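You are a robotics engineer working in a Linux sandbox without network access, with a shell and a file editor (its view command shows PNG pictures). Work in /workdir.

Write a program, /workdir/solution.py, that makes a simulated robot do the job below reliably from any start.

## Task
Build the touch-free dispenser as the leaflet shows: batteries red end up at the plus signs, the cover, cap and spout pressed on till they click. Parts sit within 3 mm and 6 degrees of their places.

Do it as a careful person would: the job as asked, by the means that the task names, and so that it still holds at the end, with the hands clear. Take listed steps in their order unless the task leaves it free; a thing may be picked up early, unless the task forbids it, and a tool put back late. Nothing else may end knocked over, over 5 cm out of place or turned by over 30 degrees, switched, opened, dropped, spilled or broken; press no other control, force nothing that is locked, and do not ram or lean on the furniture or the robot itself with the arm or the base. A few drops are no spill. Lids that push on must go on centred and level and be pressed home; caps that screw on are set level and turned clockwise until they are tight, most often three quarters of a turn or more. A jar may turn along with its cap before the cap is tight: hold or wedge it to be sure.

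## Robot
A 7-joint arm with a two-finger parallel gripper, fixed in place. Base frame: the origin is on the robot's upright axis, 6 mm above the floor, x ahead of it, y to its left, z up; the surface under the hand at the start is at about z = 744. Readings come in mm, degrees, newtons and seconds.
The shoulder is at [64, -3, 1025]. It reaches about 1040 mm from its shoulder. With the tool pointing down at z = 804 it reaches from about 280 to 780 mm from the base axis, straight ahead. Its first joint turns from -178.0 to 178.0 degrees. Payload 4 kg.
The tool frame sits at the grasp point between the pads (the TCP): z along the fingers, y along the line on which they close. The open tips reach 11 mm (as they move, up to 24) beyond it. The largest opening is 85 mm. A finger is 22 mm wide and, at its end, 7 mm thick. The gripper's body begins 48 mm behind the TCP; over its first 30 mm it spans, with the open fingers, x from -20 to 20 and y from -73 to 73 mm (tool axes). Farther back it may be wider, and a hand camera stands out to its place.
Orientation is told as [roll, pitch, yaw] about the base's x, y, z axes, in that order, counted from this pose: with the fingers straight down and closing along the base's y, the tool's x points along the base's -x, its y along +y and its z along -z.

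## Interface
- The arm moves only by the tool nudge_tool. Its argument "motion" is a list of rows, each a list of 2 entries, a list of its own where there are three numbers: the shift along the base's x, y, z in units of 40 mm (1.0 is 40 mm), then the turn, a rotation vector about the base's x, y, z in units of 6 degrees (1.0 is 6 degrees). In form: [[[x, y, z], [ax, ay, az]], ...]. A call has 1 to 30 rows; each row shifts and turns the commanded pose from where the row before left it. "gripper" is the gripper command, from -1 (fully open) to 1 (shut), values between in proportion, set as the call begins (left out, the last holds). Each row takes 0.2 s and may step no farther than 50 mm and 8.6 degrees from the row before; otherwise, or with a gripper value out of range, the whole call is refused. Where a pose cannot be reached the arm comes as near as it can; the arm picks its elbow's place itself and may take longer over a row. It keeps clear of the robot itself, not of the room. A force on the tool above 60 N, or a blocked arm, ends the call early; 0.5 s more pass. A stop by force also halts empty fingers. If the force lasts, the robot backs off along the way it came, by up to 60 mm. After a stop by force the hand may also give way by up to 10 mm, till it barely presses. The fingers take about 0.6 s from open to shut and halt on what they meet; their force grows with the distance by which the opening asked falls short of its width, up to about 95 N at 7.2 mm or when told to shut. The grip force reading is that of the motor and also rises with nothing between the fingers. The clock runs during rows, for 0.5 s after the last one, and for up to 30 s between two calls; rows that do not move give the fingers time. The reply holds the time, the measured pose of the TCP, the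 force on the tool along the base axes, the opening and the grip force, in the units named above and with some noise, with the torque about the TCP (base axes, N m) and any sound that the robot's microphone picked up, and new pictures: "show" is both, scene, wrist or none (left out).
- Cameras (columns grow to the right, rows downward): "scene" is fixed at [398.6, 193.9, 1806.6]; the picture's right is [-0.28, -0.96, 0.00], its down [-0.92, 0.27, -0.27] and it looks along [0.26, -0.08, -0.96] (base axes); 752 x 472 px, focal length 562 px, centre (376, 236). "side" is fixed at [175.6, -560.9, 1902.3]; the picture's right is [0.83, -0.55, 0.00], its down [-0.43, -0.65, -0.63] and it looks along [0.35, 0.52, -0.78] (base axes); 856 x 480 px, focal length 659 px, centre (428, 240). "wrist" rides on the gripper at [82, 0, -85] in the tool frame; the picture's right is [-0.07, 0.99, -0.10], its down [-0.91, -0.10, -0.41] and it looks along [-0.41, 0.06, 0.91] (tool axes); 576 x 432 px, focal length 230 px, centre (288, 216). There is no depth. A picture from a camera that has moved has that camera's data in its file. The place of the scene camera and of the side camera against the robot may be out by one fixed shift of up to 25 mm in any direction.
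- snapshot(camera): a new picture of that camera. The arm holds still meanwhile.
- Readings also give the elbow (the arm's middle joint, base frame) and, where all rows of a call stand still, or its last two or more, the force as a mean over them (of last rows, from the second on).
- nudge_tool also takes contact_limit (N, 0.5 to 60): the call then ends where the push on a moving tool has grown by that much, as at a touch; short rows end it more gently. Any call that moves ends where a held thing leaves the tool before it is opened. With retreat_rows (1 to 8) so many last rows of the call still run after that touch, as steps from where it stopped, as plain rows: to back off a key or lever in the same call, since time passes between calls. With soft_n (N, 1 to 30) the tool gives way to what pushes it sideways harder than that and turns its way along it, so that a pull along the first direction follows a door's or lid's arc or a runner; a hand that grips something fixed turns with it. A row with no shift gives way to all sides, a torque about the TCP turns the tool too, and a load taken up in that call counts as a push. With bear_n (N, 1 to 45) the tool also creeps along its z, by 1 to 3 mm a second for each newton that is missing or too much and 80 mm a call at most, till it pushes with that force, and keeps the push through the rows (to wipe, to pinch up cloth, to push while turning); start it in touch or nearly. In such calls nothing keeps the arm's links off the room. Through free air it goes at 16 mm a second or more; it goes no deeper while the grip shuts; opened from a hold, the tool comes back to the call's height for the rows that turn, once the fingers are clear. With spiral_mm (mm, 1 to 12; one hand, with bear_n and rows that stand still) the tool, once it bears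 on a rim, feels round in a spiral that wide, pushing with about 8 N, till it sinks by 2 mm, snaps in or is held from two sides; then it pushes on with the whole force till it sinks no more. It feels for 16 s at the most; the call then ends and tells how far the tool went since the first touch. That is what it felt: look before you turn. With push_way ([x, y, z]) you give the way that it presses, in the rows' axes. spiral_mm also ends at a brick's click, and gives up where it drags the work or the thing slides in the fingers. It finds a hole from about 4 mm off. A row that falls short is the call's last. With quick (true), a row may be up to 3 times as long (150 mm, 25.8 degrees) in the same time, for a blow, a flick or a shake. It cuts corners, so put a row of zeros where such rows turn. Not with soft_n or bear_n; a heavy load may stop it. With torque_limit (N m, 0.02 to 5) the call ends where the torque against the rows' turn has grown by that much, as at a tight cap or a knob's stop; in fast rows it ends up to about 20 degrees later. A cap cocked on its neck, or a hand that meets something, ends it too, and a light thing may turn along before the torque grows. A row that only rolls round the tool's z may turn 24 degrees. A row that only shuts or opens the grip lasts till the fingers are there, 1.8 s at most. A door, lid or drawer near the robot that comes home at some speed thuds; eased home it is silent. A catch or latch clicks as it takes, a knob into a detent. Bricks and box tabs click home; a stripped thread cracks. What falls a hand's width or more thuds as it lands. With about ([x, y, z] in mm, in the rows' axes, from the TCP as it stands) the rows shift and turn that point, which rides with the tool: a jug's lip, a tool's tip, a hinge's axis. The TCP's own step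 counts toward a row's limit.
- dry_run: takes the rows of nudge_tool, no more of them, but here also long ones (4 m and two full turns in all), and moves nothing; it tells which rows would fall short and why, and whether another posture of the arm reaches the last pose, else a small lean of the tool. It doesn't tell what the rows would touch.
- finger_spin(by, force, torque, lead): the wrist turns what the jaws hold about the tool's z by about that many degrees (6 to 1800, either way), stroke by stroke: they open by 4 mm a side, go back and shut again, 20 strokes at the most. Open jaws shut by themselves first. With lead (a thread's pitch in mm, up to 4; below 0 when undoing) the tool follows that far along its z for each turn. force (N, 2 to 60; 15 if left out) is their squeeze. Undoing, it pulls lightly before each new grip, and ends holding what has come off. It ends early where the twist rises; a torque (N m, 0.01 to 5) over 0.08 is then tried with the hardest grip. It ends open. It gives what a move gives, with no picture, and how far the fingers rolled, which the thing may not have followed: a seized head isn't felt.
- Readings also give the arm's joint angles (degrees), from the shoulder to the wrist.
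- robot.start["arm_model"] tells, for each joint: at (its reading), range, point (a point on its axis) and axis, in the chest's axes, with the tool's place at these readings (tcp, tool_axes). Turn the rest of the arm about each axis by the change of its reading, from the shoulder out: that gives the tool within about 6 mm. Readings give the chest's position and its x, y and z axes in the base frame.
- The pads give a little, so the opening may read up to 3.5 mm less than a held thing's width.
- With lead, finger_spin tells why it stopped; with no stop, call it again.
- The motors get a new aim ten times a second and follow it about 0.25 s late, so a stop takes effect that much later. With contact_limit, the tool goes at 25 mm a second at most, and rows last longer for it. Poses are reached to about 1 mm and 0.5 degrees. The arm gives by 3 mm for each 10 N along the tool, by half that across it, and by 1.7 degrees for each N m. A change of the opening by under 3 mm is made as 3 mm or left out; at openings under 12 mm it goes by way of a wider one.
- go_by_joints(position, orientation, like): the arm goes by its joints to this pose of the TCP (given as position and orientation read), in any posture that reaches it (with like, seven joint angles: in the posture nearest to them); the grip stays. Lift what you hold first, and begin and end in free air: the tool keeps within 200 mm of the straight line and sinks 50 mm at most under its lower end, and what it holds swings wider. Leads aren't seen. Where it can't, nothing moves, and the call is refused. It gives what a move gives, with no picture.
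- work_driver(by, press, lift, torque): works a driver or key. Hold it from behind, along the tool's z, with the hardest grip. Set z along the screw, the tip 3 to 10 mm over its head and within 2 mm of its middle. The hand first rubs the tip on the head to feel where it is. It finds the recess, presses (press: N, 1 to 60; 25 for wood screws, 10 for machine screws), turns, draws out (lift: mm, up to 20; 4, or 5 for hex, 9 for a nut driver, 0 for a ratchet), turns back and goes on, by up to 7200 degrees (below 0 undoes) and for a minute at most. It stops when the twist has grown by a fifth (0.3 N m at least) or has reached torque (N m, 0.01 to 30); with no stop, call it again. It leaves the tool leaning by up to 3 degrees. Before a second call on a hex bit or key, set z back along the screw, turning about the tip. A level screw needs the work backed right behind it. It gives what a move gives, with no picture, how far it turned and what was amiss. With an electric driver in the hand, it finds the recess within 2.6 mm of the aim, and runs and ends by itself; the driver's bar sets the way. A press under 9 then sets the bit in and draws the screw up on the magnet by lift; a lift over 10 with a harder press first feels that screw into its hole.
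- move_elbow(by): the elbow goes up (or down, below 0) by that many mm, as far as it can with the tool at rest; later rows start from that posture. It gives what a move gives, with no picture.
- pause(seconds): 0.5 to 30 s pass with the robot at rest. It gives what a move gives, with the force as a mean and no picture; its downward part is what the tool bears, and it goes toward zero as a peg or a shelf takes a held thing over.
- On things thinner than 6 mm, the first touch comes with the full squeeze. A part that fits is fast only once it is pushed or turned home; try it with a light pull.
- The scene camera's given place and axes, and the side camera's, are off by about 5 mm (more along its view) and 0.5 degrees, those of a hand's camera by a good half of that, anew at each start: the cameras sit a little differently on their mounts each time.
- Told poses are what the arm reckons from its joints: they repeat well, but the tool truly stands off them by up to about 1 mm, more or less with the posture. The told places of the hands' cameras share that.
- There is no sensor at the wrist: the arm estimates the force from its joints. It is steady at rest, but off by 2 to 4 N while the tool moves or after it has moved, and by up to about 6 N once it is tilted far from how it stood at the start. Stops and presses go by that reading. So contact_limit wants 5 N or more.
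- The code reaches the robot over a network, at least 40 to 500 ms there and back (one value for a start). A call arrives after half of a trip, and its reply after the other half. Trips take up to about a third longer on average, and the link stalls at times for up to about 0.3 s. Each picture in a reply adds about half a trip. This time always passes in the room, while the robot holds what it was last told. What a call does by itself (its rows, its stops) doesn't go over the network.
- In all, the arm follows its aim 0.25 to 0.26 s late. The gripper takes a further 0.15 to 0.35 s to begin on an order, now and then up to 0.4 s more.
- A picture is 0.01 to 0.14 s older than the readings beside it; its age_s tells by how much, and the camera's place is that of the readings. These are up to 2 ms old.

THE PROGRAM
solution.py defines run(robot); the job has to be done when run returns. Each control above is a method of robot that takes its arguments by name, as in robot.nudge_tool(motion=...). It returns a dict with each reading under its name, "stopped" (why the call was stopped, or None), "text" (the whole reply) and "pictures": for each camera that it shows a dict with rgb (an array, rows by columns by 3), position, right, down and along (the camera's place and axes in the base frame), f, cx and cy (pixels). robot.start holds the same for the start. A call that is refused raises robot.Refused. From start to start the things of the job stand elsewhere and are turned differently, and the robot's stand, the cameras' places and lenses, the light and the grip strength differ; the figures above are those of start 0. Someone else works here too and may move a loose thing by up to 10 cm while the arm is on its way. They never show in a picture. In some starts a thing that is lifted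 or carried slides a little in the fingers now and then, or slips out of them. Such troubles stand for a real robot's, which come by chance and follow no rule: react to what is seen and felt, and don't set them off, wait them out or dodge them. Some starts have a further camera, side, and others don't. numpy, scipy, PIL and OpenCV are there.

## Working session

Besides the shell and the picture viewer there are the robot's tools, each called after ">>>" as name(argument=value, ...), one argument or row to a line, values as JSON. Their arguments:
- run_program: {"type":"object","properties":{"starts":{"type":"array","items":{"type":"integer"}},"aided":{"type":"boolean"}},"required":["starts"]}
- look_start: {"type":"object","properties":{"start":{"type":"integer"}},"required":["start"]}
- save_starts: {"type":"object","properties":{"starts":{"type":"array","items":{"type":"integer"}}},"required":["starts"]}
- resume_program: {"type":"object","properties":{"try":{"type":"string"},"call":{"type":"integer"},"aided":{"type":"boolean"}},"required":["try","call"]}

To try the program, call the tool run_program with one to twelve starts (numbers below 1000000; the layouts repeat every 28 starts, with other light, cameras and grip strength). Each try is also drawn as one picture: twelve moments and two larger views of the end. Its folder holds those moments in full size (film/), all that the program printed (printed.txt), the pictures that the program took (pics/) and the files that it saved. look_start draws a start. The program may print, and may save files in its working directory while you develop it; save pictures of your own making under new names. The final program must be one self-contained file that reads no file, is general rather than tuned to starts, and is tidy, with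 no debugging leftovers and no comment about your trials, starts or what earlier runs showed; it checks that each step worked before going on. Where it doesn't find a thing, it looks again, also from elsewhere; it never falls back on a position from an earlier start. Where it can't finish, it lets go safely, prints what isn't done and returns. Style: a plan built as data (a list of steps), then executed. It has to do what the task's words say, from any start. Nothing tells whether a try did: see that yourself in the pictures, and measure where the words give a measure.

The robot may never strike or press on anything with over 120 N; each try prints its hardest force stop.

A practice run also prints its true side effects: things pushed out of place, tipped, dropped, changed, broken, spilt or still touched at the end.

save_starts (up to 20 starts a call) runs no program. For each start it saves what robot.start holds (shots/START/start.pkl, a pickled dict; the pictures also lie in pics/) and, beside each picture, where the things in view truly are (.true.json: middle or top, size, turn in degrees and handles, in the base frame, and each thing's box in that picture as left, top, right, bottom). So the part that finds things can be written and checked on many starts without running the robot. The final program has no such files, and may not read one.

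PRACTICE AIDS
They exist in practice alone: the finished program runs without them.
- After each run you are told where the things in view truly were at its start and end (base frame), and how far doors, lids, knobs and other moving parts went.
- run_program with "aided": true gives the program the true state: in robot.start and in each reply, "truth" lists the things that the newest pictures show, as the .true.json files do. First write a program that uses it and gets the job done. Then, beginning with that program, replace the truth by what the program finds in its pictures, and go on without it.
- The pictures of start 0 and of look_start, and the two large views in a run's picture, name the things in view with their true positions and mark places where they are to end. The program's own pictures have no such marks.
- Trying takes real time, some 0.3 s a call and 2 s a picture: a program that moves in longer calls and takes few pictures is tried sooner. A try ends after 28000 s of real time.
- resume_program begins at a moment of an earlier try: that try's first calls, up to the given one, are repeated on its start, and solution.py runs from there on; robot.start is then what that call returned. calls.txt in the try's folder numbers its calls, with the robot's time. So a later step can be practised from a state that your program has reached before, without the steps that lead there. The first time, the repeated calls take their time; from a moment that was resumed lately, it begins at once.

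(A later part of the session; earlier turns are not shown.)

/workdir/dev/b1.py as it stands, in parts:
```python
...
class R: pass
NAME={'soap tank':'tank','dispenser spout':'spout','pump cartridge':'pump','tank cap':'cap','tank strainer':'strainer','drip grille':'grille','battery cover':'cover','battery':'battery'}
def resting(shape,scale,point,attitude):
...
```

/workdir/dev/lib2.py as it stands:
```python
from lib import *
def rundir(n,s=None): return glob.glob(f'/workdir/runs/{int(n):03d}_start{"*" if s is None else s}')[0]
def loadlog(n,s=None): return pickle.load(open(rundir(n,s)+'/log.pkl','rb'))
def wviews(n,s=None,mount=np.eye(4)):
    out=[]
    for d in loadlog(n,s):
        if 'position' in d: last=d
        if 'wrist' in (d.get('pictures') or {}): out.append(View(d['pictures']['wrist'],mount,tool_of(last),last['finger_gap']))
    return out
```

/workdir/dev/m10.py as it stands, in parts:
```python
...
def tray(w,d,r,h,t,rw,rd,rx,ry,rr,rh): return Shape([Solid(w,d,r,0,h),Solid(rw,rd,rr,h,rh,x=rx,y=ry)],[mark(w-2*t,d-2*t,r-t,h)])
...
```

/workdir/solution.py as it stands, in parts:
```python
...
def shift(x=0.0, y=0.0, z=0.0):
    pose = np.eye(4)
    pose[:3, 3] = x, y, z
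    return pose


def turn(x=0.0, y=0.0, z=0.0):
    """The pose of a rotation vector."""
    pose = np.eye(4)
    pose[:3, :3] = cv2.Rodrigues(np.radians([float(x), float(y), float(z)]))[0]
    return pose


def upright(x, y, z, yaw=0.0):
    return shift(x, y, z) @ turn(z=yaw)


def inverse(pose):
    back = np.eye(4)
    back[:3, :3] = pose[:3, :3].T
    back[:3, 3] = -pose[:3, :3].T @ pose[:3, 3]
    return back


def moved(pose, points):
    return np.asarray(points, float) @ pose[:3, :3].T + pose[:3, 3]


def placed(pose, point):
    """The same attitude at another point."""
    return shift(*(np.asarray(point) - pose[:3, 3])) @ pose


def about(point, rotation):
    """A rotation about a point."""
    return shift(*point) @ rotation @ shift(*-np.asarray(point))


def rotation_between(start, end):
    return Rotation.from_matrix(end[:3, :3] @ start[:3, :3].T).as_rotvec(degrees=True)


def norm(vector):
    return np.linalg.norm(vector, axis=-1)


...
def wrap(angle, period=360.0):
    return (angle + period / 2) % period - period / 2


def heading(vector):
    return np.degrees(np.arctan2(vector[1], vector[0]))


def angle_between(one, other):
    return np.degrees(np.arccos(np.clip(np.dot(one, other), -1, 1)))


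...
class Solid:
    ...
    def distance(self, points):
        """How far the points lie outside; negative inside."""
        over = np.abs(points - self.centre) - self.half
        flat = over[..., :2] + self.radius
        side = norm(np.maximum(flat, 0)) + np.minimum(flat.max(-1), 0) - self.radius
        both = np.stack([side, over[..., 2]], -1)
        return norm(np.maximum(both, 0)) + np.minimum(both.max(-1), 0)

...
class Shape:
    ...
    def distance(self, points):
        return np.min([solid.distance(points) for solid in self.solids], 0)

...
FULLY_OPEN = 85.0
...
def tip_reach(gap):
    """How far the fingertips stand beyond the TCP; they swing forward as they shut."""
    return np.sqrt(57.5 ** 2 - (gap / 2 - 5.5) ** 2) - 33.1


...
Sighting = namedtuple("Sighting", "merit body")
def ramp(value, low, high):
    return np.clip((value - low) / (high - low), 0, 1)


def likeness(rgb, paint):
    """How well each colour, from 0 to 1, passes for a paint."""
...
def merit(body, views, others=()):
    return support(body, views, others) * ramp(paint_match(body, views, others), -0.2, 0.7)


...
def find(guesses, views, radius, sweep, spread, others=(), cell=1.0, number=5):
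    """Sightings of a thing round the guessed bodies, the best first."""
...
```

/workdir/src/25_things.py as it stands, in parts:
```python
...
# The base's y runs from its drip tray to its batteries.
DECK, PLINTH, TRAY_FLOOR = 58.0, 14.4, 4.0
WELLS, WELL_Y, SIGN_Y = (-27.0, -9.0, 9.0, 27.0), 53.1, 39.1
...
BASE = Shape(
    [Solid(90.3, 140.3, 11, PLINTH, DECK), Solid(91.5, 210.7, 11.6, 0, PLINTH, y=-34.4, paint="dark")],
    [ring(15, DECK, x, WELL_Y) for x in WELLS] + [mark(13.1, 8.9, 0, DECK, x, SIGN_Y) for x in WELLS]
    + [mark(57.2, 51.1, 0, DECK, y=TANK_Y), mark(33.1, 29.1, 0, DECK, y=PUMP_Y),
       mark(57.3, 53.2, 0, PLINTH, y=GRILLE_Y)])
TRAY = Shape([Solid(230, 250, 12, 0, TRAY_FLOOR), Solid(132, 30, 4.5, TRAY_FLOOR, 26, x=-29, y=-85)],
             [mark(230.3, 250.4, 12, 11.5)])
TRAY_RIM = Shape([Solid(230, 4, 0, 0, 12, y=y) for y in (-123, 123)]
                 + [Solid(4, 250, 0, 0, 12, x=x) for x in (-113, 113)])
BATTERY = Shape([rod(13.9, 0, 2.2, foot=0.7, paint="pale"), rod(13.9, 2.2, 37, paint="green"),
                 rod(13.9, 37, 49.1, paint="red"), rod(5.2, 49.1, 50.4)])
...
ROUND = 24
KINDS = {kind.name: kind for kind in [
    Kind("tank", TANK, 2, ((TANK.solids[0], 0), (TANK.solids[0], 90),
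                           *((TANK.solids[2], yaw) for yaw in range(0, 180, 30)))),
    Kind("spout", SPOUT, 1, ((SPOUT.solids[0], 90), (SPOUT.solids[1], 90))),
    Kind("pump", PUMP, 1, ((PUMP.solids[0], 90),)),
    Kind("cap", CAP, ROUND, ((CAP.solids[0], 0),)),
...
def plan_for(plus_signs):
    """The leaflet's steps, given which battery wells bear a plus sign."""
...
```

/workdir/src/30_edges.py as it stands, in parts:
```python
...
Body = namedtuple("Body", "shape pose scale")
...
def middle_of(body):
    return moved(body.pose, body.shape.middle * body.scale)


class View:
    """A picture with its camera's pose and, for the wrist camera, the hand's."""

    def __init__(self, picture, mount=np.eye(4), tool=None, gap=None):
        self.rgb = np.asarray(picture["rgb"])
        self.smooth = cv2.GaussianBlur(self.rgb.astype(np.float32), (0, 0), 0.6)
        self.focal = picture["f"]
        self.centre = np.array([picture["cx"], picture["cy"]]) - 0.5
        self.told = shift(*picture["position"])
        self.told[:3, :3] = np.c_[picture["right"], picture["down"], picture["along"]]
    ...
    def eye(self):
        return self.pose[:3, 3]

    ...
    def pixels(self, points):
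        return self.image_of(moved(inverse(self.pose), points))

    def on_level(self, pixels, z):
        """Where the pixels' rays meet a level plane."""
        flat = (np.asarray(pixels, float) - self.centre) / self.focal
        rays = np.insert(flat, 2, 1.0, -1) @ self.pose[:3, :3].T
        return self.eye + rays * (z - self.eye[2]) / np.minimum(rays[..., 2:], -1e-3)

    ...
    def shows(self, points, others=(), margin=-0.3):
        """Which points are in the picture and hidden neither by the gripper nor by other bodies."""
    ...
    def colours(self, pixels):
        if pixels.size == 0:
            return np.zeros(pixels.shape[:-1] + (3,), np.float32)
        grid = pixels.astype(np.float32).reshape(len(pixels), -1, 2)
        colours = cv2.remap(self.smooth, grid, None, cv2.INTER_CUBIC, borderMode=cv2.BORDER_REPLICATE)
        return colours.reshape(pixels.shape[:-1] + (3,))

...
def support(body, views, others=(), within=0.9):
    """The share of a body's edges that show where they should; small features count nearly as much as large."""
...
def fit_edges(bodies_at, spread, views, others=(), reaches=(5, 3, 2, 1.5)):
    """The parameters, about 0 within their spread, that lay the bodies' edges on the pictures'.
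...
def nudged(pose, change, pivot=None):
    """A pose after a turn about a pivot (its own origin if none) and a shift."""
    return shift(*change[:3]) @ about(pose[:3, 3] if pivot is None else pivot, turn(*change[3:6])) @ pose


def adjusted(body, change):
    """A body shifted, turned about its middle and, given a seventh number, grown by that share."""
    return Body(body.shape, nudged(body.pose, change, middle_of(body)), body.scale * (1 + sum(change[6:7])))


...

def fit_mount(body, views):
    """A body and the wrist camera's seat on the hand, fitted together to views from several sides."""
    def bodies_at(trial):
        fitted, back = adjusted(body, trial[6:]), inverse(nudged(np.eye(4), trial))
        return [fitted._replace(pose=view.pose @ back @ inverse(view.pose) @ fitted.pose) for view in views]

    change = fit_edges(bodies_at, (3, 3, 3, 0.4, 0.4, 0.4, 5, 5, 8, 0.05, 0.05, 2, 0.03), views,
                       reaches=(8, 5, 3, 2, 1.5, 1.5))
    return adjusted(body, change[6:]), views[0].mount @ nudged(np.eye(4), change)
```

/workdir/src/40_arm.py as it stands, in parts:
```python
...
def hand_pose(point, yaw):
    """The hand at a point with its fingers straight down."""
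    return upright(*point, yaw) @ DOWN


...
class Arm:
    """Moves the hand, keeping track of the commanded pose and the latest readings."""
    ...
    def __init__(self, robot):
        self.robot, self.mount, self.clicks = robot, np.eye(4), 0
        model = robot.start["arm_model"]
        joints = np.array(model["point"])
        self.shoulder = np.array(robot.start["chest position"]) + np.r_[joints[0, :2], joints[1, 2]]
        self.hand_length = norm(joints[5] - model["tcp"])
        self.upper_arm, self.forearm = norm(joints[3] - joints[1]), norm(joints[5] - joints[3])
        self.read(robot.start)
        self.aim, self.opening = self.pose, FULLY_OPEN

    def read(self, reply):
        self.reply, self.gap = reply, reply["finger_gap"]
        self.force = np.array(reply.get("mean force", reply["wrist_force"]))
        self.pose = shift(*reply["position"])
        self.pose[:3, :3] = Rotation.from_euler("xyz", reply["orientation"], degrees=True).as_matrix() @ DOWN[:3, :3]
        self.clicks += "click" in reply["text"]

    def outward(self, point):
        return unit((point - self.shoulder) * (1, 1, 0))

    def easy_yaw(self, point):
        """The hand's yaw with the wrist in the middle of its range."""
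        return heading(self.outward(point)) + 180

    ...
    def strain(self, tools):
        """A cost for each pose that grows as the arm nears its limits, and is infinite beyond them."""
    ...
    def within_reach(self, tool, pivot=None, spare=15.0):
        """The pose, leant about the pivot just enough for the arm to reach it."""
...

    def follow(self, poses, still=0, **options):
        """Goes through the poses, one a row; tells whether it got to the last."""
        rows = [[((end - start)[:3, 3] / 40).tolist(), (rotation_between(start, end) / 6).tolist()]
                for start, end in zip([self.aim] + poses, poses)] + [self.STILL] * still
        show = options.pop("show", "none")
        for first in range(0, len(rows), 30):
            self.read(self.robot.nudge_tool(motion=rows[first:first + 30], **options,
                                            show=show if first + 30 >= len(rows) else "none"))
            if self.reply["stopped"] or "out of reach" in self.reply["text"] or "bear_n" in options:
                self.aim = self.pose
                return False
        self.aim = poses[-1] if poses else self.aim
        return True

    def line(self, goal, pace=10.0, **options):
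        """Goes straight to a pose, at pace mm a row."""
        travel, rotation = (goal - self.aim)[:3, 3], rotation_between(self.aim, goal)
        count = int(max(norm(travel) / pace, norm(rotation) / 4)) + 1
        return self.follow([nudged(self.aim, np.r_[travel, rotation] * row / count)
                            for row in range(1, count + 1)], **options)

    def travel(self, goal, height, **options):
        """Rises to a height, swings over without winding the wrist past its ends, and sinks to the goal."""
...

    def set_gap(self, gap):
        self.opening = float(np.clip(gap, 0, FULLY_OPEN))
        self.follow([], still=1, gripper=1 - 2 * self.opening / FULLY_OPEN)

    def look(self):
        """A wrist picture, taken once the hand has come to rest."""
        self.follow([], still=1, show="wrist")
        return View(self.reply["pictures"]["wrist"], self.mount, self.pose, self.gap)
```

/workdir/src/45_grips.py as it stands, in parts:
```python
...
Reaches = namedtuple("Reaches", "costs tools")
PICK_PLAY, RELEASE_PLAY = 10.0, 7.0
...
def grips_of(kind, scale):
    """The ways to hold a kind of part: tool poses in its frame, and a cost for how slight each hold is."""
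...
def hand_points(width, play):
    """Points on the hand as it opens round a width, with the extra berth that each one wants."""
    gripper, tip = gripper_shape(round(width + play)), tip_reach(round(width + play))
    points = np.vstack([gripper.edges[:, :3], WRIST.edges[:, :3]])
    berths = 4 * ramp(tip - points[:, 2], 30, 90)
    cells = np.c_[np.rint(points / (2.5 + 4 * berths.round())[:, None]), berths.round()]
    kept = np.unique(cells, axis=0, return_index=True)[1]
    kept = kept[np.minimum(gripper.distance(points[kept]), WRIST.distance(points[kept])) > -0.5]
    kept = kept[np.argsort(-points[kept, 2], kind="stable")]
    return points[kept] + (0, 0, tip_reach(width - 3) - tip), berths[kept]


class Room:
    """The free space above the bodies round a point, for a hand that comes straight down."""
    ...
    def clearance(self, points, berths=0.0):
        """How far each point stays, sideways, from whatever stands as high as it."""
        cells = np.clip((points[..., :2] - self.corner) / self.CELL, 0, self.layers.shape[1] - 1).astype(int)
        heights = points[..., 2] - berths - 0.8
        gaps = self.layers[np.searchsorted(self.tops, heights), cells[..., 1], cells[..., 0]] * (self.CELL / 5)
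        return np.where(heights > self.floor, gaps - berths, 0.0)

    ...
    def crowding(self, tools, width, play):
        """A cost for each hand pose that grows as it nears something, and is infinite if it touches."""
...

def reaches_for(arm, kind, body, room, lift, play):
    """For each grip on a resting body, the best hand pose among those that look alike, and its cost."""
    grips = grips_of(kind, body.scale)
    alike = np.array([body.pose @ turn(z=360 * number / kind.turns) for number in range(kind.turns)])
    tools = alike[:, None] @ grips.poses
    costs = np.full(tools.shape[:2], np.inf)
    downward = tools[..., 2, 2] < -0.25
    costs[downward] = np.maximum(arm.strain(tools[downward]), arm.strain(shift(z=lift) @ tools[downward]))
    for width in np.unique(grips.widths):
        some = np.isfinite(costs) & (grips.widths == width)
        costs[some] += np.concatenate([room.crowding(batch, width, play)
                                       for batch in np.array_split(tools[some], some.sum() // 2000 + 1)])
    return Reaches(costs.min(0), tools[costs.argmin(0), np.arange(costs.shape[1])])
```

View /workdir/v/b2.png

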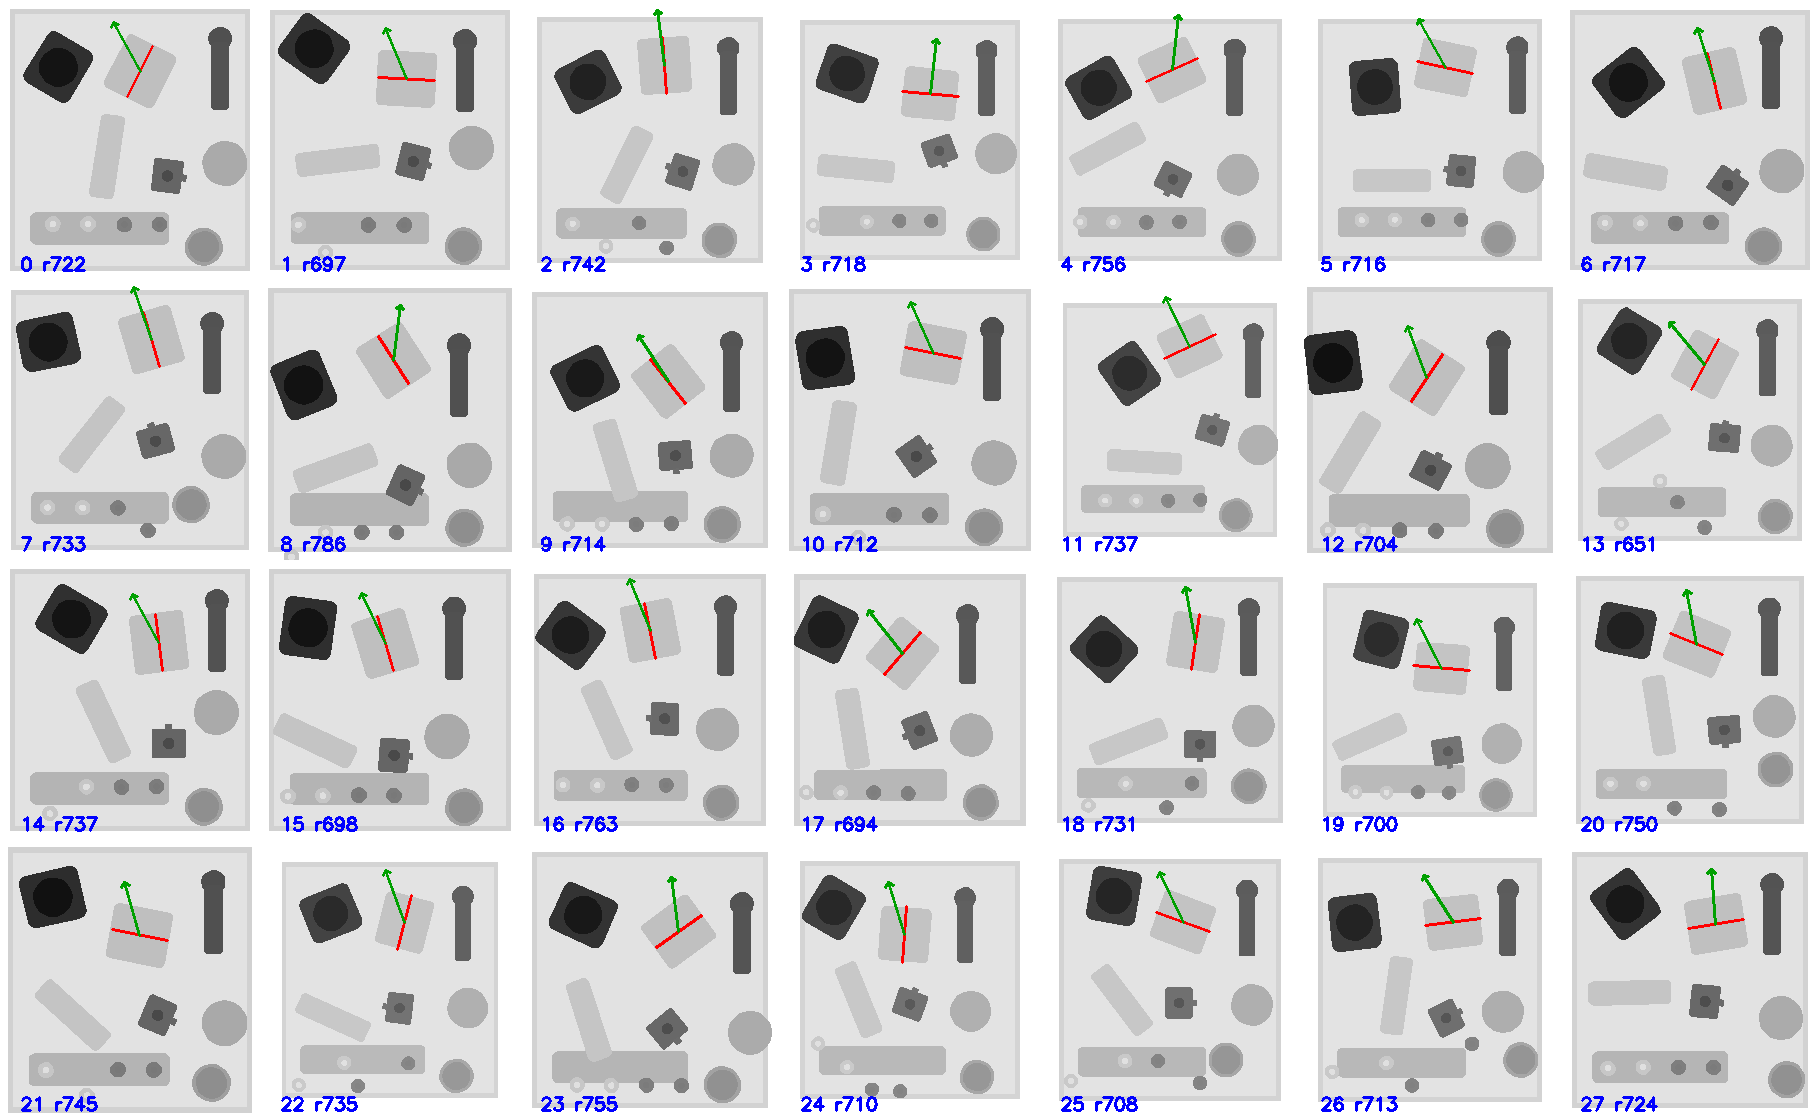

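```bash
cd /workdir && python - <<'E'
p='src/45_grips.py'; s=open(p).read()
a=s.index('def reaches_for')
s=s[:a]+'''def reaches_for(arm, kind, body, room, lift, play, skews=(0,)):
    """For each grip on a resting body, the best hand pose among those that look alike, and its cost.

    With a skew the pads meet the part at a slant, and it lines up with them as they shut.
    """
    grips = grips_of(kind, body.scale)
    best = Reaches(np.full(len(grips.costs), np.inf), grips.poses.copy())
    for number, skew in itertools.product(range(kind.turns), skews):
        tools = body.pose @ turn(z=360 * number / kind.turns) @ grips.poses @ about((0, 0, 16), turn(x=skew))
        costs = np.full(len(tools), np.inf)
        some = tools[:, 2, 2] < -0.25
        costs[some] = np.maximum(arm.strain(tools[some]), arm.strain(shift(z=lift) @ tools[some])) + abs(skew) / 2
        costs[costs >= best.costs] = np.inf
        for width in np.unique(grips.widths):
            some = np.isfinite(costs) & (grips.widths == width)
            costs[some] += np.concatenate([room.crowding(batch, width, play)
                                           for batch in np.array_split(tools[some], some.sum() // 500 + 1)])
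        better = costs < best.costs
        best.costs[better], best.tools[better] = costs[better], tools[better]
    return best
'''
s=s.replace("berths = 4 * ramp(tip - points[:, 2], 30, 90)","berths = 4 * ramp(tip - points[:, 2], 30, 120)")
s=s.replace("np.rint(points / (2.5 + 4 * berths.round())[:, None]), berths.round()]","np.rint(points / (3.5 + 3 * berths.round())[:, None]), berths.round()]")
s=s.replace('''    kept = np.unique(cells, axis=0, return_index=True)[1]
    kept = kept[np.minimum(gripper.distance(points[kept]), WRIST.distance(points[kept])) > -0.5]
''','''    kept = np.flatnonzero(np.minimum(gripper.distance(points), WRIST.distance(points)) > -0.5)
    kept = kept[np.argsort(-norm(points[kept] + (0, 0, 150)))]
    kept = kept[np.unique(cells[kept], axis=0, return_index=True)[1]]
''')
open(p,'w').write(s)
p='src/30_edges.py'; s=open(p).read()
a=s.index('def adjusted'); b=s.index('def fit_mount')
s=s[:a]+'''def adjusted(body, change, frame=None):
    """A body shifted and turned in a frame (level, at its middle, if none) and grown by a seventh number."""
    frame = shift(*middle_of(body)) if frame is None else frame
    pose = frame @ nudged(np.eye(4), change) @ inverse(frame) @ body.pose
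    return Body(body.shape, pose, body.scale * (1 + sum(change[6:7])))


def fit_pose(body, views, spread, others=(), reaches=(5, 3, 2, 1.5), frame=None):
    """A body laid on the pictures' edges; the spread is that of its shift, turn and growth."""
    change = fit_edges(lambda trial: [adjusted(body, trial, frame)] * len(views), spread, views, others, reaches)
    return adjusted(body, change, frame)


'''+s[b:]
s=s.replace('''class View:
''','''def corners_of(body):
    return moved(body.pose, body.shape.corners * body.scale)


def resting(shape, scale, point, attitude):
    """A body that rests in an attitude with its middle over a point of a level surface."""
    body = Body(shape, placed(attitude, (0, 0, 0)), scale)
    return body._replace(pose=placed(attitude, point - np.r_[middle_of(body)[:2], corners_of(body)[:, 2].min()]))


class View:
''')
open(p,'w').write(s)
E
cat > src/50_bench.py <<'E'


# ------------------------------------------------ what is known of the bench

class Trouble(Exception):
    """Something did not go as it should."""


class Part:
    """A part with its last seen body and, once it is fitted, its step."""

    def __init__(self, kind, body):
        self.kind, self.body, self.lost, self.step = kind, body, True, None


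class Bench:
    """Finds the base, the tray and the parts, and keeps track of them."""

    SURE = 0.66

    def __init__(self, arm):
        self.arm, self.floor, self.parts = arm, ROUGH_FLOOR, []
        self.base = self.tray = None

    @property
    def scale(self):
        return self.base.scale

    def seat(self, step):
        """The body of a step's part when it is home."""
        return Body(step.kind.shape, self.base.pose @ placed(step.seat, step.seat[:3, 3] * self.scale), self.scale)

    def bodies(self, but=None):
        parts = [self.seat(part.step) if part.step else part.body
                 for part in self.parts if part is not but and not part.lost]
        return [self.base, self.tray, self.tray._replace(shape=TRAY_RIM)] + parts

    def ceiling(self, but=None):
        """A height that is clear of everything."""
        return max(self.floor + 100, *(corners_of(body)[:, 2].max() for body in self.bodies(but))) + 20

    def go(self, tool, but=None, hang=30.0):
        """Takes the hand, and what hangs so far below its TCP, over everything to a pose."""
        if not self.arm.travel(tool, self.ceiling(but) + hang):
            raise Trouble("the arm was stopped on its way")

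    def look_at(self, point, distance, twist=0.0, tilt=0.0):
        """Brings the camera over a point, with the fingers clear, and takes a picture."""
        arm = self.arm
        tool = turn(*np.cross(arm.outward(point), (0, 0, tilt))) @ hand_pose(point, arm.easy_yaw(point) + twist)
        for further in range(0, 200, 10):
            pose = arm.within_reach(tool @ shift(*-arm.camera - (distance + further) * turn(y=-12)[:3, 2]), point)
            if pose[2, 3] > self.ceiling() + 25:
                break
        self.go(pose)
        return arm.look()

    def rough_place(self, shape, scales):
        """A large thing's rough place, from the fixed cameras or else from the hand's."""
        for view in self.wide_views():
            middle = view.on_level(view.centre, self.floor)
            best = find([Body(shape, upright(*middle), scale) for scale in scales], [view], 480, 360,
                        (10, 10, 0.1, 0.1, 0.1, 5, 0.03), cell=3.0, number=3)[0]
            if best.merit > self.SURE:
                return best.body
        raise Trouble("the base or the tray is nowhere to be seen")

    def wide_views(self):
        """Pictures of the whole bench: those at hand first, then new ones from other places."""
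        arm = self.arm
        yield from arm.fixed_views()
        for bearing in (0, 35, -35):
            point = arm.shoulder + moved(turn(z=bearing), arm.facing) * 650
            yield self.look_at(np.r_[point[:2], self.floor], 450)
            yield from arm.fixed_views()

    def survey(self):
        self.base = self.tray = self.rough_place(BASE, (0.95, 1.0, 1.05))
        self.tray = self.rough_place(TRAY, (self.scale,))
        self.arm.unwind(self.floor + 340)
        signs = self.measure_base()
        self.parts = [Part(kind, self.tray) for kind in KINDS.values()
                      for _ in range(len(WELLS) if kind.shape is BATTERY else 1)]
        self.search_tray()
        return signs

    def measure_base(self):
        """Measures the base, the kit's size, the bench's height and the camera's seat; reads the signs."""
        views = [self.look_at(middle_of(self.base), 310)]
        self.base = find([self.base._replace(scale=self.scale * factor) for factor in (0.96, 1, 1.04)], views, 140, 60,
                         (10, 10, 0.1, 0.1, 0.1, 5, 0.04), cell=1.5, number=2)[0].body
        deck = moved(self.base.pose, (0, -10, DECK))
        views += [self.look_at(deck, 200, twist, tilt) for twist, tilt in ((-90, 0), (0, 20), (90, 0), (0, -12))]
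        rough = fit_pose(self.base, views, (5, 5, 10, 0.05, 0.05, 2, 0.04), reaches=(12, 8))
        base, mount = fit_mount(rough, views)
        for view in views:
            view.mount = mount
        note('calib', mount[:3, 3], base.pose[:3, 3], base.scale, [support(base, [view]) for view in views])  #dev
        if min(support(base, [view]) for view in views) < self.SURE:
            raise Trouble("the base could not be measured")
        self.arm.mount, self.floor = mount, base.pose[2, 3]
        self.base = self.levelled(base)
        patch = np.array(list(itertools.product(range(-5, 6), range(-3, 4), [0])))
        spots = [moved(base.pose, (patch + (x, SIGN_Y, DECK)) * base.scale) for x in WELLS]
        note('signs', [np.mean([likeness(view.colours(view.pixels(spot)), "red") for view in views]) for spot in spots])  #dev
        return [np.mean([likeness(view.colours(view.pixels(spot)), "red") for view in views]) > 0.15 for spot in spots]

    def levelled(self, body):
        return body._replace(pose=upright(*body.pose[:2, 3], self.floor, heading(body.pose[:, 0])))

    def search_tray(self):
        """Looks at the tray from three sides and finds the lost parts on it."""
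        middle = np.r_[self.tray.pose[:2, 3], self.floor + 30]
        views = [self.look_at(middle, distance, twist) for distance, twist in ((250, -70), (310, 0), (250, 70))]
        guess = self.levelled(self.tray)._replace(scale=self.scale)
        self.tray = find([guess], views, 130, 360, (10, 10, 0.1, 0.1, 0.1, 5), cell=2.0, number=4)[0].body
        self.check(views)
        floor = moved(self.tray.pose, (0, 0, TRAY_FLOOR * self.scale))
        for part in self.parts:
            if part.lost:
                attitudes = [np.eye(4), turn(x=180)] if part.kind.shape is BATTERY else [np.eye(4)]
                self.seek(part, views, [floor], attitudes, 170)

    def seek(self, part, views, points, attitudes, radius):
        """Seeks a part that rests in one of the attitudes round, and level with, one of the points."""
        others, sightings = self.bodies(part), []
        for point, attitude in itertools.product(points, attitudes):
            on_end = abs(attitude[2, 2]) > 0.9
            sweep = 360 / part.kind.turns * (part.kind.turns < ROUND) if on_end else 360
            sightings += find([resting(part.kind.shape, self.scale, point, attitude)], views, radius, sweep,
                              (4, 4, 1, 2, 2, 8 if sweep else 0.01), others, number=8)
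        sightings = [sighting for sighting in sightings if not overlaps(sighting.body, others[3:])]
        best = max(sightings, key=lambda sighting: sighting.merit, default=Sighting(0, None))
        note('seek', part.kind.name, best.merit, truth_error(part.kind, best.body))  #dev
        if best.merit > self.SURE:
            part.body, part.lost = best.body, False

    def check(self, views):
        """Marks as lost each loose part that should show in the pictures but does not."""
        for part in self.parts:
            if part.step or part.lost:
                continue
            others = self.bodies(part)
            good = [view for view in views if view.shows(corners_of(part.body), others).mean() > 0.6]
            if good and merit(fit_pose(part.body, good, (1, 1, 0.5, 0.5, 0.5, 1), others, (2.5, 1.5)), good, others) < 0.45:
                note('LOST', part.kind.name, truth_error(part.kind, part.body))  #dev
                part.lost = True

    def sight_base(self, view, others):
        """The base as one close picture shows it, or None if it is not where it was."""
        base = fit_pose(self.base, [view], (2, 2, 0.7, 0.15, 0.15, 1), others)
        if support(base, [view], others) < 0.6:
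            return None
        self.base = self.levelled(base)
        return base


def overlaps(body, others):
    return any(other.shape.distance(moved(inverse(other.pose), middle_of(body)) / other.scale) < 3 for other in others)
E
cat > src/60_build.py <<'E'


# -------------------------------------------------------------- building

Move = namedtuple("Move", "cost grip width pick target")


class Builder:
    """Carries out the steps."""

    SQUEEZE, TOUCH, HARDEST = 4.5, 7.0, 52.0

    def __init__(self, robot):
        self.arm = Arm(robot)
        self.bench = Bench(self.arm)
        self.held = None

    def reaches(self, part, body, lift, play, skews=(0,)):
        room = Room(middle_of(body), self.bench.floor, self.bench.bodies(part) + [body])
        return reaches_for(self.arm, part.kind, body, room, lift, play, skews)

    def parking_spots(self, part):
        """Free places on the tray, the roomiest first."""
        bench = self.bench
        room = Room(bench.tray.pose[:3, 3], bench.floor, bench.bodies(part))
        grid = np.array(list(itertools.product(range(-90, 91, 5), range(-100, 101, 5), [TRAY_FLOOR])))
        spots = moved(bench.tray.pose, grid * bench.scale)
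        radius = norm((part.kind.shape.corners - part.kind.shape.middle)[:, :2]).max() * bench.scale
        low, high = (room.clearance(spots + (0, 0, z)) for z in (3, 45))
        ease = 3 * np.minimum(low - radius, 12) + np.minimum(high, 60) - norm(spots - self.arm.shoulder) / 5
        return spots[[ease.argmax()]]

    def next_move(self, part, step):
        """The way to take a part to its seat, or else to a place where it can be gripped anew."""
        grips, seat = grips_of(part.kind, self.bench.scale), self.bench.seat(step)

        def move(start, end):
            costs = start.costs + grips.costs + end.costs
            best = costs.argmin()
            return Move(costs[best], grips.poses[best], grips.widths[best], start.tools[best],
                        end.tools[best] @ inverse(grips.poses[best]))

        end = self.reaches(part, seat, step.stroke + 10, RELEASE_PLAY)
        fair = (end.costs + grips.costs).min() + 4
        for skews in ((0,), (0, -4, 4, -8, 8, -12, 12)):
            start = self.reaches(part, part.body, 26, PICK_PLAY, skews)
            direct = move(start, end)
            if direct.cost < fair:
                return direct, True
        best, cost = direct, direct.cost
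        for spot, yaw in itertools.product(self.parking_spots(part), range(0, 360 // part.kind.turns, 20)):
            stage = self.reaches(part, resting(seat.shape, seat.scale, spot, turn(z=yaw) @ seat.pose), 26, PICK_PLAY)
            first = move(start, stage)
            total = first.cost + 4 + move(stage, end).cost
            if total < cost:
                best, cost = first, total
        if not np.isfinite(cost):
            raise Trouble(f"the {part.kind.name} cannot be gripped")
        return best, best is direct

    def approach(self, part, move):
        """Comes down over a part in two stages, looking each time; gives the pose for gripping it."""
        arm, bench = self.arm, self.bench
        grip = inverse(part.body.pose) @ move.pick
        tips = moved(move.pick, (0, 0, tip_reach(move.width)))[2]
        arm.set_gap(FULLY_OPEN)
        for height in (bench.ceiling(), corners_of(part.body)[:, 2].max() + 18):
            tool = arm.within_reach(shift(z=height - tips) @ part.body.pose @ grip, spare=5)
            if height == bench.ceiling():
                bench.go(tool)
            else:
                arm.set_gap(move.width + PICK_PLAY)
                arm.line(tool, pace=15)
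            view = arm.look()
            bench.check([view])
            others = bench.bodies(part)
            body = fit_pose(part.body, [view], (2, 2, 0.2, 0.3, 0.3, 3 if part.kind.turns < ROUND else 0.01), others)
            note(' look', merit(body, [view], others), middle_of(body) - middle_of(part.body), truth_error(part.kind, body))  #dev
            part.lost = merit(body, [view], others) < 0.5
            if any(other.lost for other in bench.parts):
                raise Trouble("something has been moved")
            part.body = body
        return part.body.pose @ grip

    def pick(self, part, move):
        arm = self.arm
        tool = self.approach(part, move)
        arm.line(tool, pace=5, contact_limit=self.TOUCH)
        note(' down', (arm.pose - tool)[:3, 3], arm.reply['stopped'])  #dev
        if arm.pose[2, 3] - tool[2, 3] > 2:
            part.lost = True
            raise Trouble(f"the fingers met something beside the {part.kind.name}")
        miss = (inverse(tool) @ arm.pose)[:3, 3] * (1, 0, 1)
        arm.set_gap(move.width - self.SQUEEZE)
        self.held, self.grip = part, move.grip @ shift(*miss)
        note(' grip', arm.gap - move.width, arm.reply['gripper_force'], arm.force)  #dev
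        arm.line(shift(z=26) @ arm.aim, pace=6)

    def carried(self):
        return self.held.body._replace(pose=self.arm.pose @ inverse(self.grip))

    def sight_held(self, view):
        """Measures how the held part sits in the fingers."""
        pads = self.arm.pose @ shift(z=15)
        guess = self.carried()
        spread = (2, 0.4, 0.7, 0.7, 3, 0.7)
        body = fit_pose(guess, [view], spread, frame=pads)
        found = merit(body, [view])
        change = inverse(pads) @ body.pose @ inverse(guess.pose) @ pads  #dev
        note(' held', found, change[:3, 3], rotation_between(np.eye(4), change), truth_error(self.held.kind, body), self.arm.gap)  #dev
        keep(view, body)  #dev
        if found < 0.5:
            raise Trouble(f"the {self.held.kind.name} is not in the fingers")
        self.grip = inverse(body.pose) @ self.arm.pose

    def carry(self, pose):
        """Carries the held part over everything to a pose."""
        hang = max(self.arm.pose[2, 3] - corners_of(self.carried())[:, 2].min(),
                   (pose @ self.grip)[2, 3] - corners_of(self.held.body._replace(pose=pose))[:, 2].min())
        self.bench.go(pose @ self.grip, self.held, hang)

    def release(self, width):
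        arm = self.arm
        self.held.body = self.carried()
        arm.set_gap(width + RELEASE_PLAY)
        rise = corners_of(self.held.body)[:, 2].max() + 15 - moved(arm.pose, (0, 0, tip_reach(width)))[2]
        self.held = None
        arm.line(arm.within_reach(shift(z=rise) @ arm.aim, spare=4))

    def park(self, move):
        self.carry(shift(z=15) @ move.target)
        self.sight_held(self.arm.look())
        self.arm.line(shift(z=8) @ move.target @ self.grip)
        self.arm.line(shift(z=-1.5) @ move.target @ self.grip, pace=3, contact_limit=self.TOUCH)
        self.release(move.width)

    def insert(self, step, move):
        arm, bench = self.arm, self.bench
        seat, stroke = inverse(bench.base.pose) @ move.target, step.stroke * bench.scale
        self.carry(shift(z=stroke + 12) @ move.target)
        for attempt in range(4):
            view = arm.look()
            self.sight_held(view)
            base = bench.sight_base(view, bench.bodies(self.held)[1:] + [self.carried()])
            if base is None:
                raise Trouble("the base has been moved")
            home = base.pose @ seat
            foot = moved(inverse(home), np.r_[home[:2, 3], corners_of(bench.seat(step))[:, 2].min()])
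            error = (moved(home, foot) - moved(self.carried().pose, foot)) * (1, 1, 0)
            note(' align', error[:2], rotation_between(self.carried().pose, home), base.pose[:3, 3], (arm.pose - arm.aim)[:3, 3])  #dev
            if attempt == 0:
                arm.line(shift(z=stroke + 3) @ home @ self.grip, pace=5)
            elif norm(error) > 0.35 and attempt < 3:
                arm.line(shift(*error * 0.7) @ arm.aim)
            else:
                break
        clicks = arm.clicks
        depth = (home @ self.grip)[2, 3]
        arm.line(shift(z=depth - 4 - arm.pose[2, 3]) @ arm.aim, pace=3, contact_limit=self.TOUCH)
        note(' in', arm.pose[2, 3] - depth, 'of', stroke, arm.reply['stopped'], arm.force, arm.clicks)  #dev
        if step.clicks:
            self.bear_down(clicks, depth)
        self.release(move.width)

    def bear_down(self, clicks, depth):
        """Pushes down harder and harder until there is a click, and eases off again."""
        arm = self.arm
        rest, start = arm.force[2], arm.aim
        while arm.clicks == clicks and arm.force[2] - rest < 45 and start[2, 3] - arm.aim[2, 3] < 35:
            arm.line(shift(z=-2.5) @ arm.aim, pace=1.5)
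            note('  push', arm.pose[2, 3] - depth, arm.force, arm.clicks)  #dev
        arm.line(placed(arm.aim, np.r_[arm.aim[:2, 3], arm.pose[2, 3]]), pace=4)

    def choose(self, step):
        """The loose part that suits a step best."""
        seat = self.bench.seat(step)
        loose = [part for part in self.bench.parts if part.kind is step.kind and not part.step and not part.lost]
        if not loose:
            raise Trouble(f"no {step.kind.name} is to be found")
        return max(loose, key=lambda part: part.body.pose[:3, 2] @ seat.pose[:3, 2])

    def attempt(self, step):
        bench = self.bench
        if any(part.lost for part in bench.parts):
            bench.search_tray()
        part = self.choose(step)
        move, home = self.next_move(part, step)
        note('==', step.name, move.cost, home, 'lean', angle_between(move.pick[:3, 2], (0, 0, -1)), 'w', move.width, 't', self.arm.reply['t'])  #dev
        self.pick(part, move)
        if not home:
            self.park(move)
            return False
        self.insert(step, move)
        view = self.arm.look()
        others = bench.bodies(part)
        body = fit_pose(bench.seat(step), [view], (1, 1, 4, 1, 1, 2), others)
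        keep(view, body)  #dev
        note(' seated', merit(body, [view], others), (inverse(bench.seat(step).pose) @ body.pose)[:3, 3], truth_error(part.kind, bench.seat(step)))  #dev
        part.step = step
        return True

    def do(self, step):
        for _ in range(4):
            try:
                if self.attempt(step):
                    return True
            except Trouble as trouble:
                print(f"{step.name}: {trouble}")
                note('TROUBLE', trouble, self.arm.reply['text'][-200:])  #dev
                if self.held:
                    return False
        return False


def run(robot):
    builder = Builder(robot)
    plan = plan_for(builder.bench.survey())
    for step in plan:
        if not builder.do(step):
            return
E
python - <<'E'
p='/workdir/src/40_arm.py'; s=open(p).read()
s=s.replace('''        self.aim, self.opening = self.pose, FULLY_OPEN
''','''        self.aim, self.opening = self.pose, FULLY_OPEN
        self.camera = moved(inverse(self.pose), robot.start["pictures"]["wrist"]["position"])
        scene = View(robot.start["pictures"]["scene"])
        self.facing = self.outward(scene.on_level(scene.centre, ROUGH_FLOOR))
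''')
s=s.replace('''    def follow(self''','''    def unwind(self, height):
        """Takes up the plain posture, elbow up and wrist untwisted, over the middle of the bench."""
        point = np.r_[(self.shoulder + 500 * self.facing)[:2], height]
        self.read(self.robot.go_by_joints(position=point.tolist(), orientation=[0, 0, float(wrap(self.easy_yaw(point)))],
                                          like=[float(heading(self.facing)), 25, 0, 70, 0, 85, 0]))
        self.aim = self.pose

    def follow(self''')
s=s.replace('''    def set_gap(self, gap):
        self.opening = float(np.clip(gap, 0, FULLY_OPEN))
        self.follow([], still=1, gripper=1 - 2 * self.opening / FULLY_OPEN)
''','''    def set_gap(self, gap):
        gap = float(np.clip(gap, 0, FULLY_OPEN))
        if gap != self.opening:
            self.opening = gap
            self.follow([], still=1, gripper=1 - 2 * gap / FULLY_OPEN)
''')
s+='''
    def fixed_views(self):
        for camera in ("scene", "side"):
            if camera in self.robot.start["pictures"]:
                yield View(self.robot.snapshot(camera=camera)["pictures"][camera])
'''
open(p,'w').write(s)
p='/workdir/src/25_things.py'; s=open(p).read()
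s=s.replace("DECK, PLINTH, TRAY_FLOOR =","ROUGH_FLOOR = 748.0\nDECK, PLINTH, TRAY_FLOOR =")
open(p,'w').write(s)
E
cat > dev/hooks.py <<'E'


import pickle as _pickle, time as _time, traceback as _tb
_LOG, _KEPT, _NOTES, _TRUTH = [], [], [], []
def _fmt(x):
    if isinstance(x, (float, np.floating)): return f'{x:.2f}'
    if isinstance(x, (np.ndarray, list, tuple)): return '[' + ' '.join(_fmt(v) for v in x) + ']'
    return str(x)
def note(*a): _NOTES.append(f'{len(_LOG) - 1}:' + ' '.join(map(_fmt, a)))
def keep(view, body):
    _KEPT.append((len(_LOG) - 1, [n for n, k in KINDS.items() if k.shape is body.shape], body.pose, body.scale, view.mount))
def truth_error(kind, body):
    if body is None: return ''
    T = [t for t in _TRUTH if {'pump cartridge': 'pump'}.get(t['name'], t['name'].split()[-1]) == kind.name and 'bottle' not in t['name']]
    if not T: return ''
    t = min(T, key=lambda t: norm(t['centre'] - middle_of(body)))
    return 'T' + str((t['centre'] - middle_of(body)).round(1).tolist()).replace(' ', '') + (f" y{wrap(t['yaw'] - heading(body.pose[:, 0]), 360 / kind.turns):.0f}" if kind.turns < ROUND else '') + f" t{t['tilt']}"
class _Spy:
    def __init__(self, robot): self._r = robot; self.start = robot.start; self.Refused = robot.Refused; _LOG.append(self._slim(robot.start))
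    def _slim(self, r):
        r = dict(r)
        r['pictures'] = {c: {**p, 'rgb': cv2.imencode('.png', np.asarray(p['rgb']))[1]} for c, p in (r.get('pictures') or {}).items()}
        return r
    def __getattr__(self, name):
        f = getattr(self._r, name)
        def call(**k):
            r = f(**k); _LOG.append({**self._slim(r), 'call': (name, k)})
            if r.get('truth'): _TRUTH[:] = r['truth']
            extra = [l for l in r['text'].split('\n') if l.split(':')[0] not in r and l.strip() and 'png' not in l]
            for key in r:
                if 'sound' in key or 'heard' in key: extra.append(f'{key}={r[key]}')
            if extra: note('   >>', ' | '.join(extra)[:200])
            return r
        return call
_run = run
def run(robot):
    try: _run(_Spy(robot))
    except Exception: note(_tb.format_exc()); print(_tb.format_exc()[-500:])
    finally:
        note('cpu', _time.process_time())
        open('notes.txt', 'w').write('\n'.join(_NOTES) + '\n'); _pickle.dump(_LOG, open('log.pkl', 'wb')); _pickle.dump(_KEPT, open('kept.pkl', 'wb'))
E
cat > mk.sh <<'E'
#!/bin/sh
cd /workdir
if [ "$1" = final ]; then cat src/*.py | grep -v '#dev$' > solution.py; else cat src/*.py dev/hooks.py $1 > solution.py; fi
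python -c "import ast;ast.parse(open('solution.py').read())"; wc -l solution.py
E
chmod +x mk.sh; ./mk.sh
cat >> dev/lib2.py <<'E'
def loadlog(n,s=None):
    L=pickle.load(open(rundir(n,s)+'/log.pkl','rb'))
    for d in L:
        for p in (d.get('pictures') or {}).values():
            if np.ndim(p['rgb'])<3: p['rgb']=cv2.imdecode(p['rgb'],1)
    return L
E
```

```text
1277 solution.py
```

>>> run_program(
  starts=[0],
  aided=true,
)

```text
start 0: the program ran to its end; ended at 307 s after 96 calls; force stops 0; side effects: none; picture: runs/012_start0/film.png
truly, at the start (base frame, mm): dispenser base middle [639.0, -77.0, 775.0], turned -158.0 degrees; battery middle [637.0, 294.0, 775.0], turned 54.0 degrees; battery middle [628.0, 260.0, 775.0], turned 5.0 degrees; battery middle [618.0, 225.0, 775.0], turned 36.0 degrees; battery middle [609.0, 191.0, 775.0], turned 179.0 degrees; drip grille middle [762.0, 170.0, 758.0], turned 138.0 degrees; pump cartridge middle [653.0, 169.0, 787.0], turned -22.0 degrees; soap tank middle [787.0, 248.0, 800.0], turned -46.0 degrees; tank strainer middle [576.0, 154.0, 769.0], turned -114.0 degrees; battery cover middle [688.0, 224.0, 756.0], turned 156.0 degrees; tank cap middle [651.0, 112.0, 763.0], turned 38.0 degrees; dispenser spout middle [744.0, 92.0, 784.0], turned -105.0 degrees
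truly, at the end (base frame, mm): dispenser base middle [639.0, -77.0, 775.0], turned -158.0 degrees; battery middle [682.0, -158.0, 790.0], turned 136.0 degrees; battery middle [627.0, 260.0, 775.0], turned 5.0 degrees; battery middle [618.0, 225.0, 775.0], turned 36.0 degrees; battery middle [700.0, -151.0, 790.0], turned -100.0 degrees; drip grille middle [762.0, 170.0, 758.0], turned 138.0 degrees; pump cartridge middle [653.0, 169.0, 787.0], turned -22.0 degrees; soap tank middle [787.0, 248.0, 800.0], turned -46.0 degrees; tank strainer middle [576.0, 154.0, 769.0], turned -114.0 degrees; battery cover middle [688.0, 224.0, 756.0], turned 156.0 degrees; tank cap middle [651.0, 112.0, 763.0], turned 38.0 degrees; dispenser spout middle [744.0, 92.0, 784.0], turned -105.0 degrees; dispenser parts tray middle [701.0, 190.0, 758.0], turned -105.0 degrees; white spray button middle [769.0, 391.0, 854.0], slid to -0.0 (shut 0.0, open 5.0); spray hood middle [769.0, 391.0, 850.0], turned -86.0 degrees; spray top middle [769.0, 391.0, 798.0], turned -86.0 degrees
truly, parts that move: white spray button slides from 0 (shut) to 5 (open) mm: -0 at the start, -0 to -0 on the way, -0 at the end; blue spray button slides from 0 (shut) to 5 (open) mm: -0 at the start, -0 to -0 on the way, -0 at the end
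battery 3: something has been moved
battery 3: something has been moved
battery 3: something has been moved
battery 3: something has been moved
```

```bash
cd /workdir; head -60 runs/012_start0/notes.txt
```

```text
15:calib [-2.97 -1.03 2.88] [651.96 -109.53 744.04] 1.04 [0.98 0.98 0.92 0.98 0.93]
15:signs [0.34 0.00 0.29 0.00]
22:seek tank 0.85 T[0.8,-0.5,0.5] y0 t0
22:seek spout 0.88 T[1.2,-1.0,0.2] y0 t3
22:seek pump 0.94 T[1.1,0.0,0.7] y-0 t0
22:seek cap 0.94 T[0.8,0.3,0.8] t0
22:seek strainer 0.93 T[1.7,0.1,0.1] t0
22:seek grille 1.00 T[1.4,0.1,1.4] y-0 t0
22:seek cover 0.99 T[1.0,-0.2,0.3] y0 t0
22:seek battery 0.97 T[1.3,-0.4,0.5] t0
22:seek battery 0.92 T[0.8,-0.4,0.6] t0
22:seek battery 0.90 T[1.7,0.0,0.5] t180
22:seek battery 0.89 T[1.6,-0.3,0.4] t180
22:== battery 1 4.52 True lean 0.18 w 14.52 t 78.00
25: look 0.93 [0.49 0.08 -0.00] T[0.8,-0.5,0.5] t0
28: look 0.94 [-0.05 0.21 -0.00] T[0.8,-0.7,0.5] t0
29: down [-0.48 -1.02 0.90] None
30: grip -0.02 43.30 [-0.23 -0.85 -0.12]
34: held 0.82 [-0.42 -0.19 0.15] [0.49 0.92 -0.01] T[1.0,-0.5,1.3] t1 14.50
34: align [0.27 0.76] [-0.81 0.99 0.06] [651.76 -109.45 744.34] [-0.97 -1.53 0.89]
36: held 0.81 [-0.21 0.07 0.16] [0.20 0.40 -0.02] T[1.2,-0.1,0.6] t1 14.50
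36: align [0.60 1.09] [-0.37 0.64 0.04] [651.70 -109.83 743.87] [-1.16 -1.64 1.41]
38: held 0.80 [-0.61 0.09 0.13] [-0.11 0.38 -0.02] T[1.3,0.2,1.1] t1 14.50
38: align [0.54 0.42] [-0.47 0.92 0.01] [651.62 -109.68 744.31] [-1.28 -1.40 1.01]
40: held 0.78 [-0.42 -0.09 -0.01] [0.73 4.57 -0.04] T[-0.3,-1.8,1.2] t1 14.50
40: align [-3.81 -1.53] [-2.80 5.00 -0.06] [651.74 -109.64 744.16] [-0.66 -1.80 0.91]
41: in -0.54 of 41.79 None [-1.10 -1.20 4.40] 0
44: seated 0.83 [0.02 0.19 -0.25] T[1.3,-0.5,0.8] t0
44:== battery 2 3.82 True lean 0.14 w 14.52 t 140.30
48: look 0.95 [0.25 0.00 -0.00] T[1.4,-0.3,0.4] t180
51: look 0.78 [-0.01 0.58 0.00] T[1.4,-0.9,0.4] t180
52: down [-1.23 -1.66 1.20] None
53: grip 0.38 43.40 [-1.13 -0.76 -0.34]
58: held 0.73 [-0.58 -0.67 0.15] [0.79 0.71 0.02] T[0.7,-0.5,0.3] t178 14.90
58: align [1.83 0.69] [-0.79 0.57 0.31] [651.83 -109.59 744.16] [-1.38 -1.64 1.85]
60: held 0.67 [0.07 -0.24 0.16] [0.17 0.07 0.01] T[1.5,-0.5,0.4] t179 14.90
60: align [0.74 1.23] [-0.13 0.38 -0.05] [651.85 -109.38 744.01] [-1.12 -1.36 1.68]
62: held 0.68 [-0.11 0.05 0.14] [-0.23 0.05 -0.00] T[1.3,-0.2,0.5] t179 14.90
62: align [0.50 0.36] [0.06 0.51 -0.08] [651.87 -109.61 744.06] [-1.44 -1.32 1.68]
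64: held 0.69 [-0.02 -0.00 0.15] [-0.09 -0.02 -0.00] T[1.3,-0.1,0.6] t179 14.90
64: align [0.50 0.44] [0.14 0.53 -0.08] [651.85 -109.63 744.06] [-1.80 -1.57 1.78]
65: in -0.19 of 41.79 stopped in row 17: the force on the tool changed by as much as was asked; the commanded pose now lies on the row's line, as far along as the tool got [-1.50 0.20 0.20] 0
68: seated 0.94 [0.36 0.55 0.29] T[0.6,-0.5,0.8] t180
68:== battery 3 4.53 True lean 0.71 w 14.52 t 196.70
72:LOST pump T[1.1,0.0,0.7] y-0 t0
72: look 0.95 [0.10 0.04 -0.01] T[0.7,-0.4,0.6] t0
72:TROUBLE something has been moved  75.5, 25.5]
elbow: [318.0, 202.1, 1288.9]
joints allow a turn about the tool's z of: [220.0, -190.0]
chest position: [0.1, 0.0, 1024.9]
chest axes: [[1.0, 0.0, 0.0], [0.0, 1.0, 0.0], [0.0, 0.0, 1.0]]
78:seek pump 0.92 T[1.3,0.2,0.7] y-1 t0
78:== battery 3 4.53 True lean 0.71 w 14.52 t 229.80
80:LOST pump T[1.3,0.2,0.7] y-1 t0
80:LOST cap T[0.8,0.3,0.8] t0
80: look 0.96 [-0.01 0.01 -0.01] T[0.8,-0.4,0.6] t0
80:TROUBLE something has been moved  75.9, 27.5]
elbow: [314.2, 212.1, 1285.1]
joints allow a turn about the tool's z of: [220.0, -190.0]
chest position: [0.1, 0.0, 1024.9]
```

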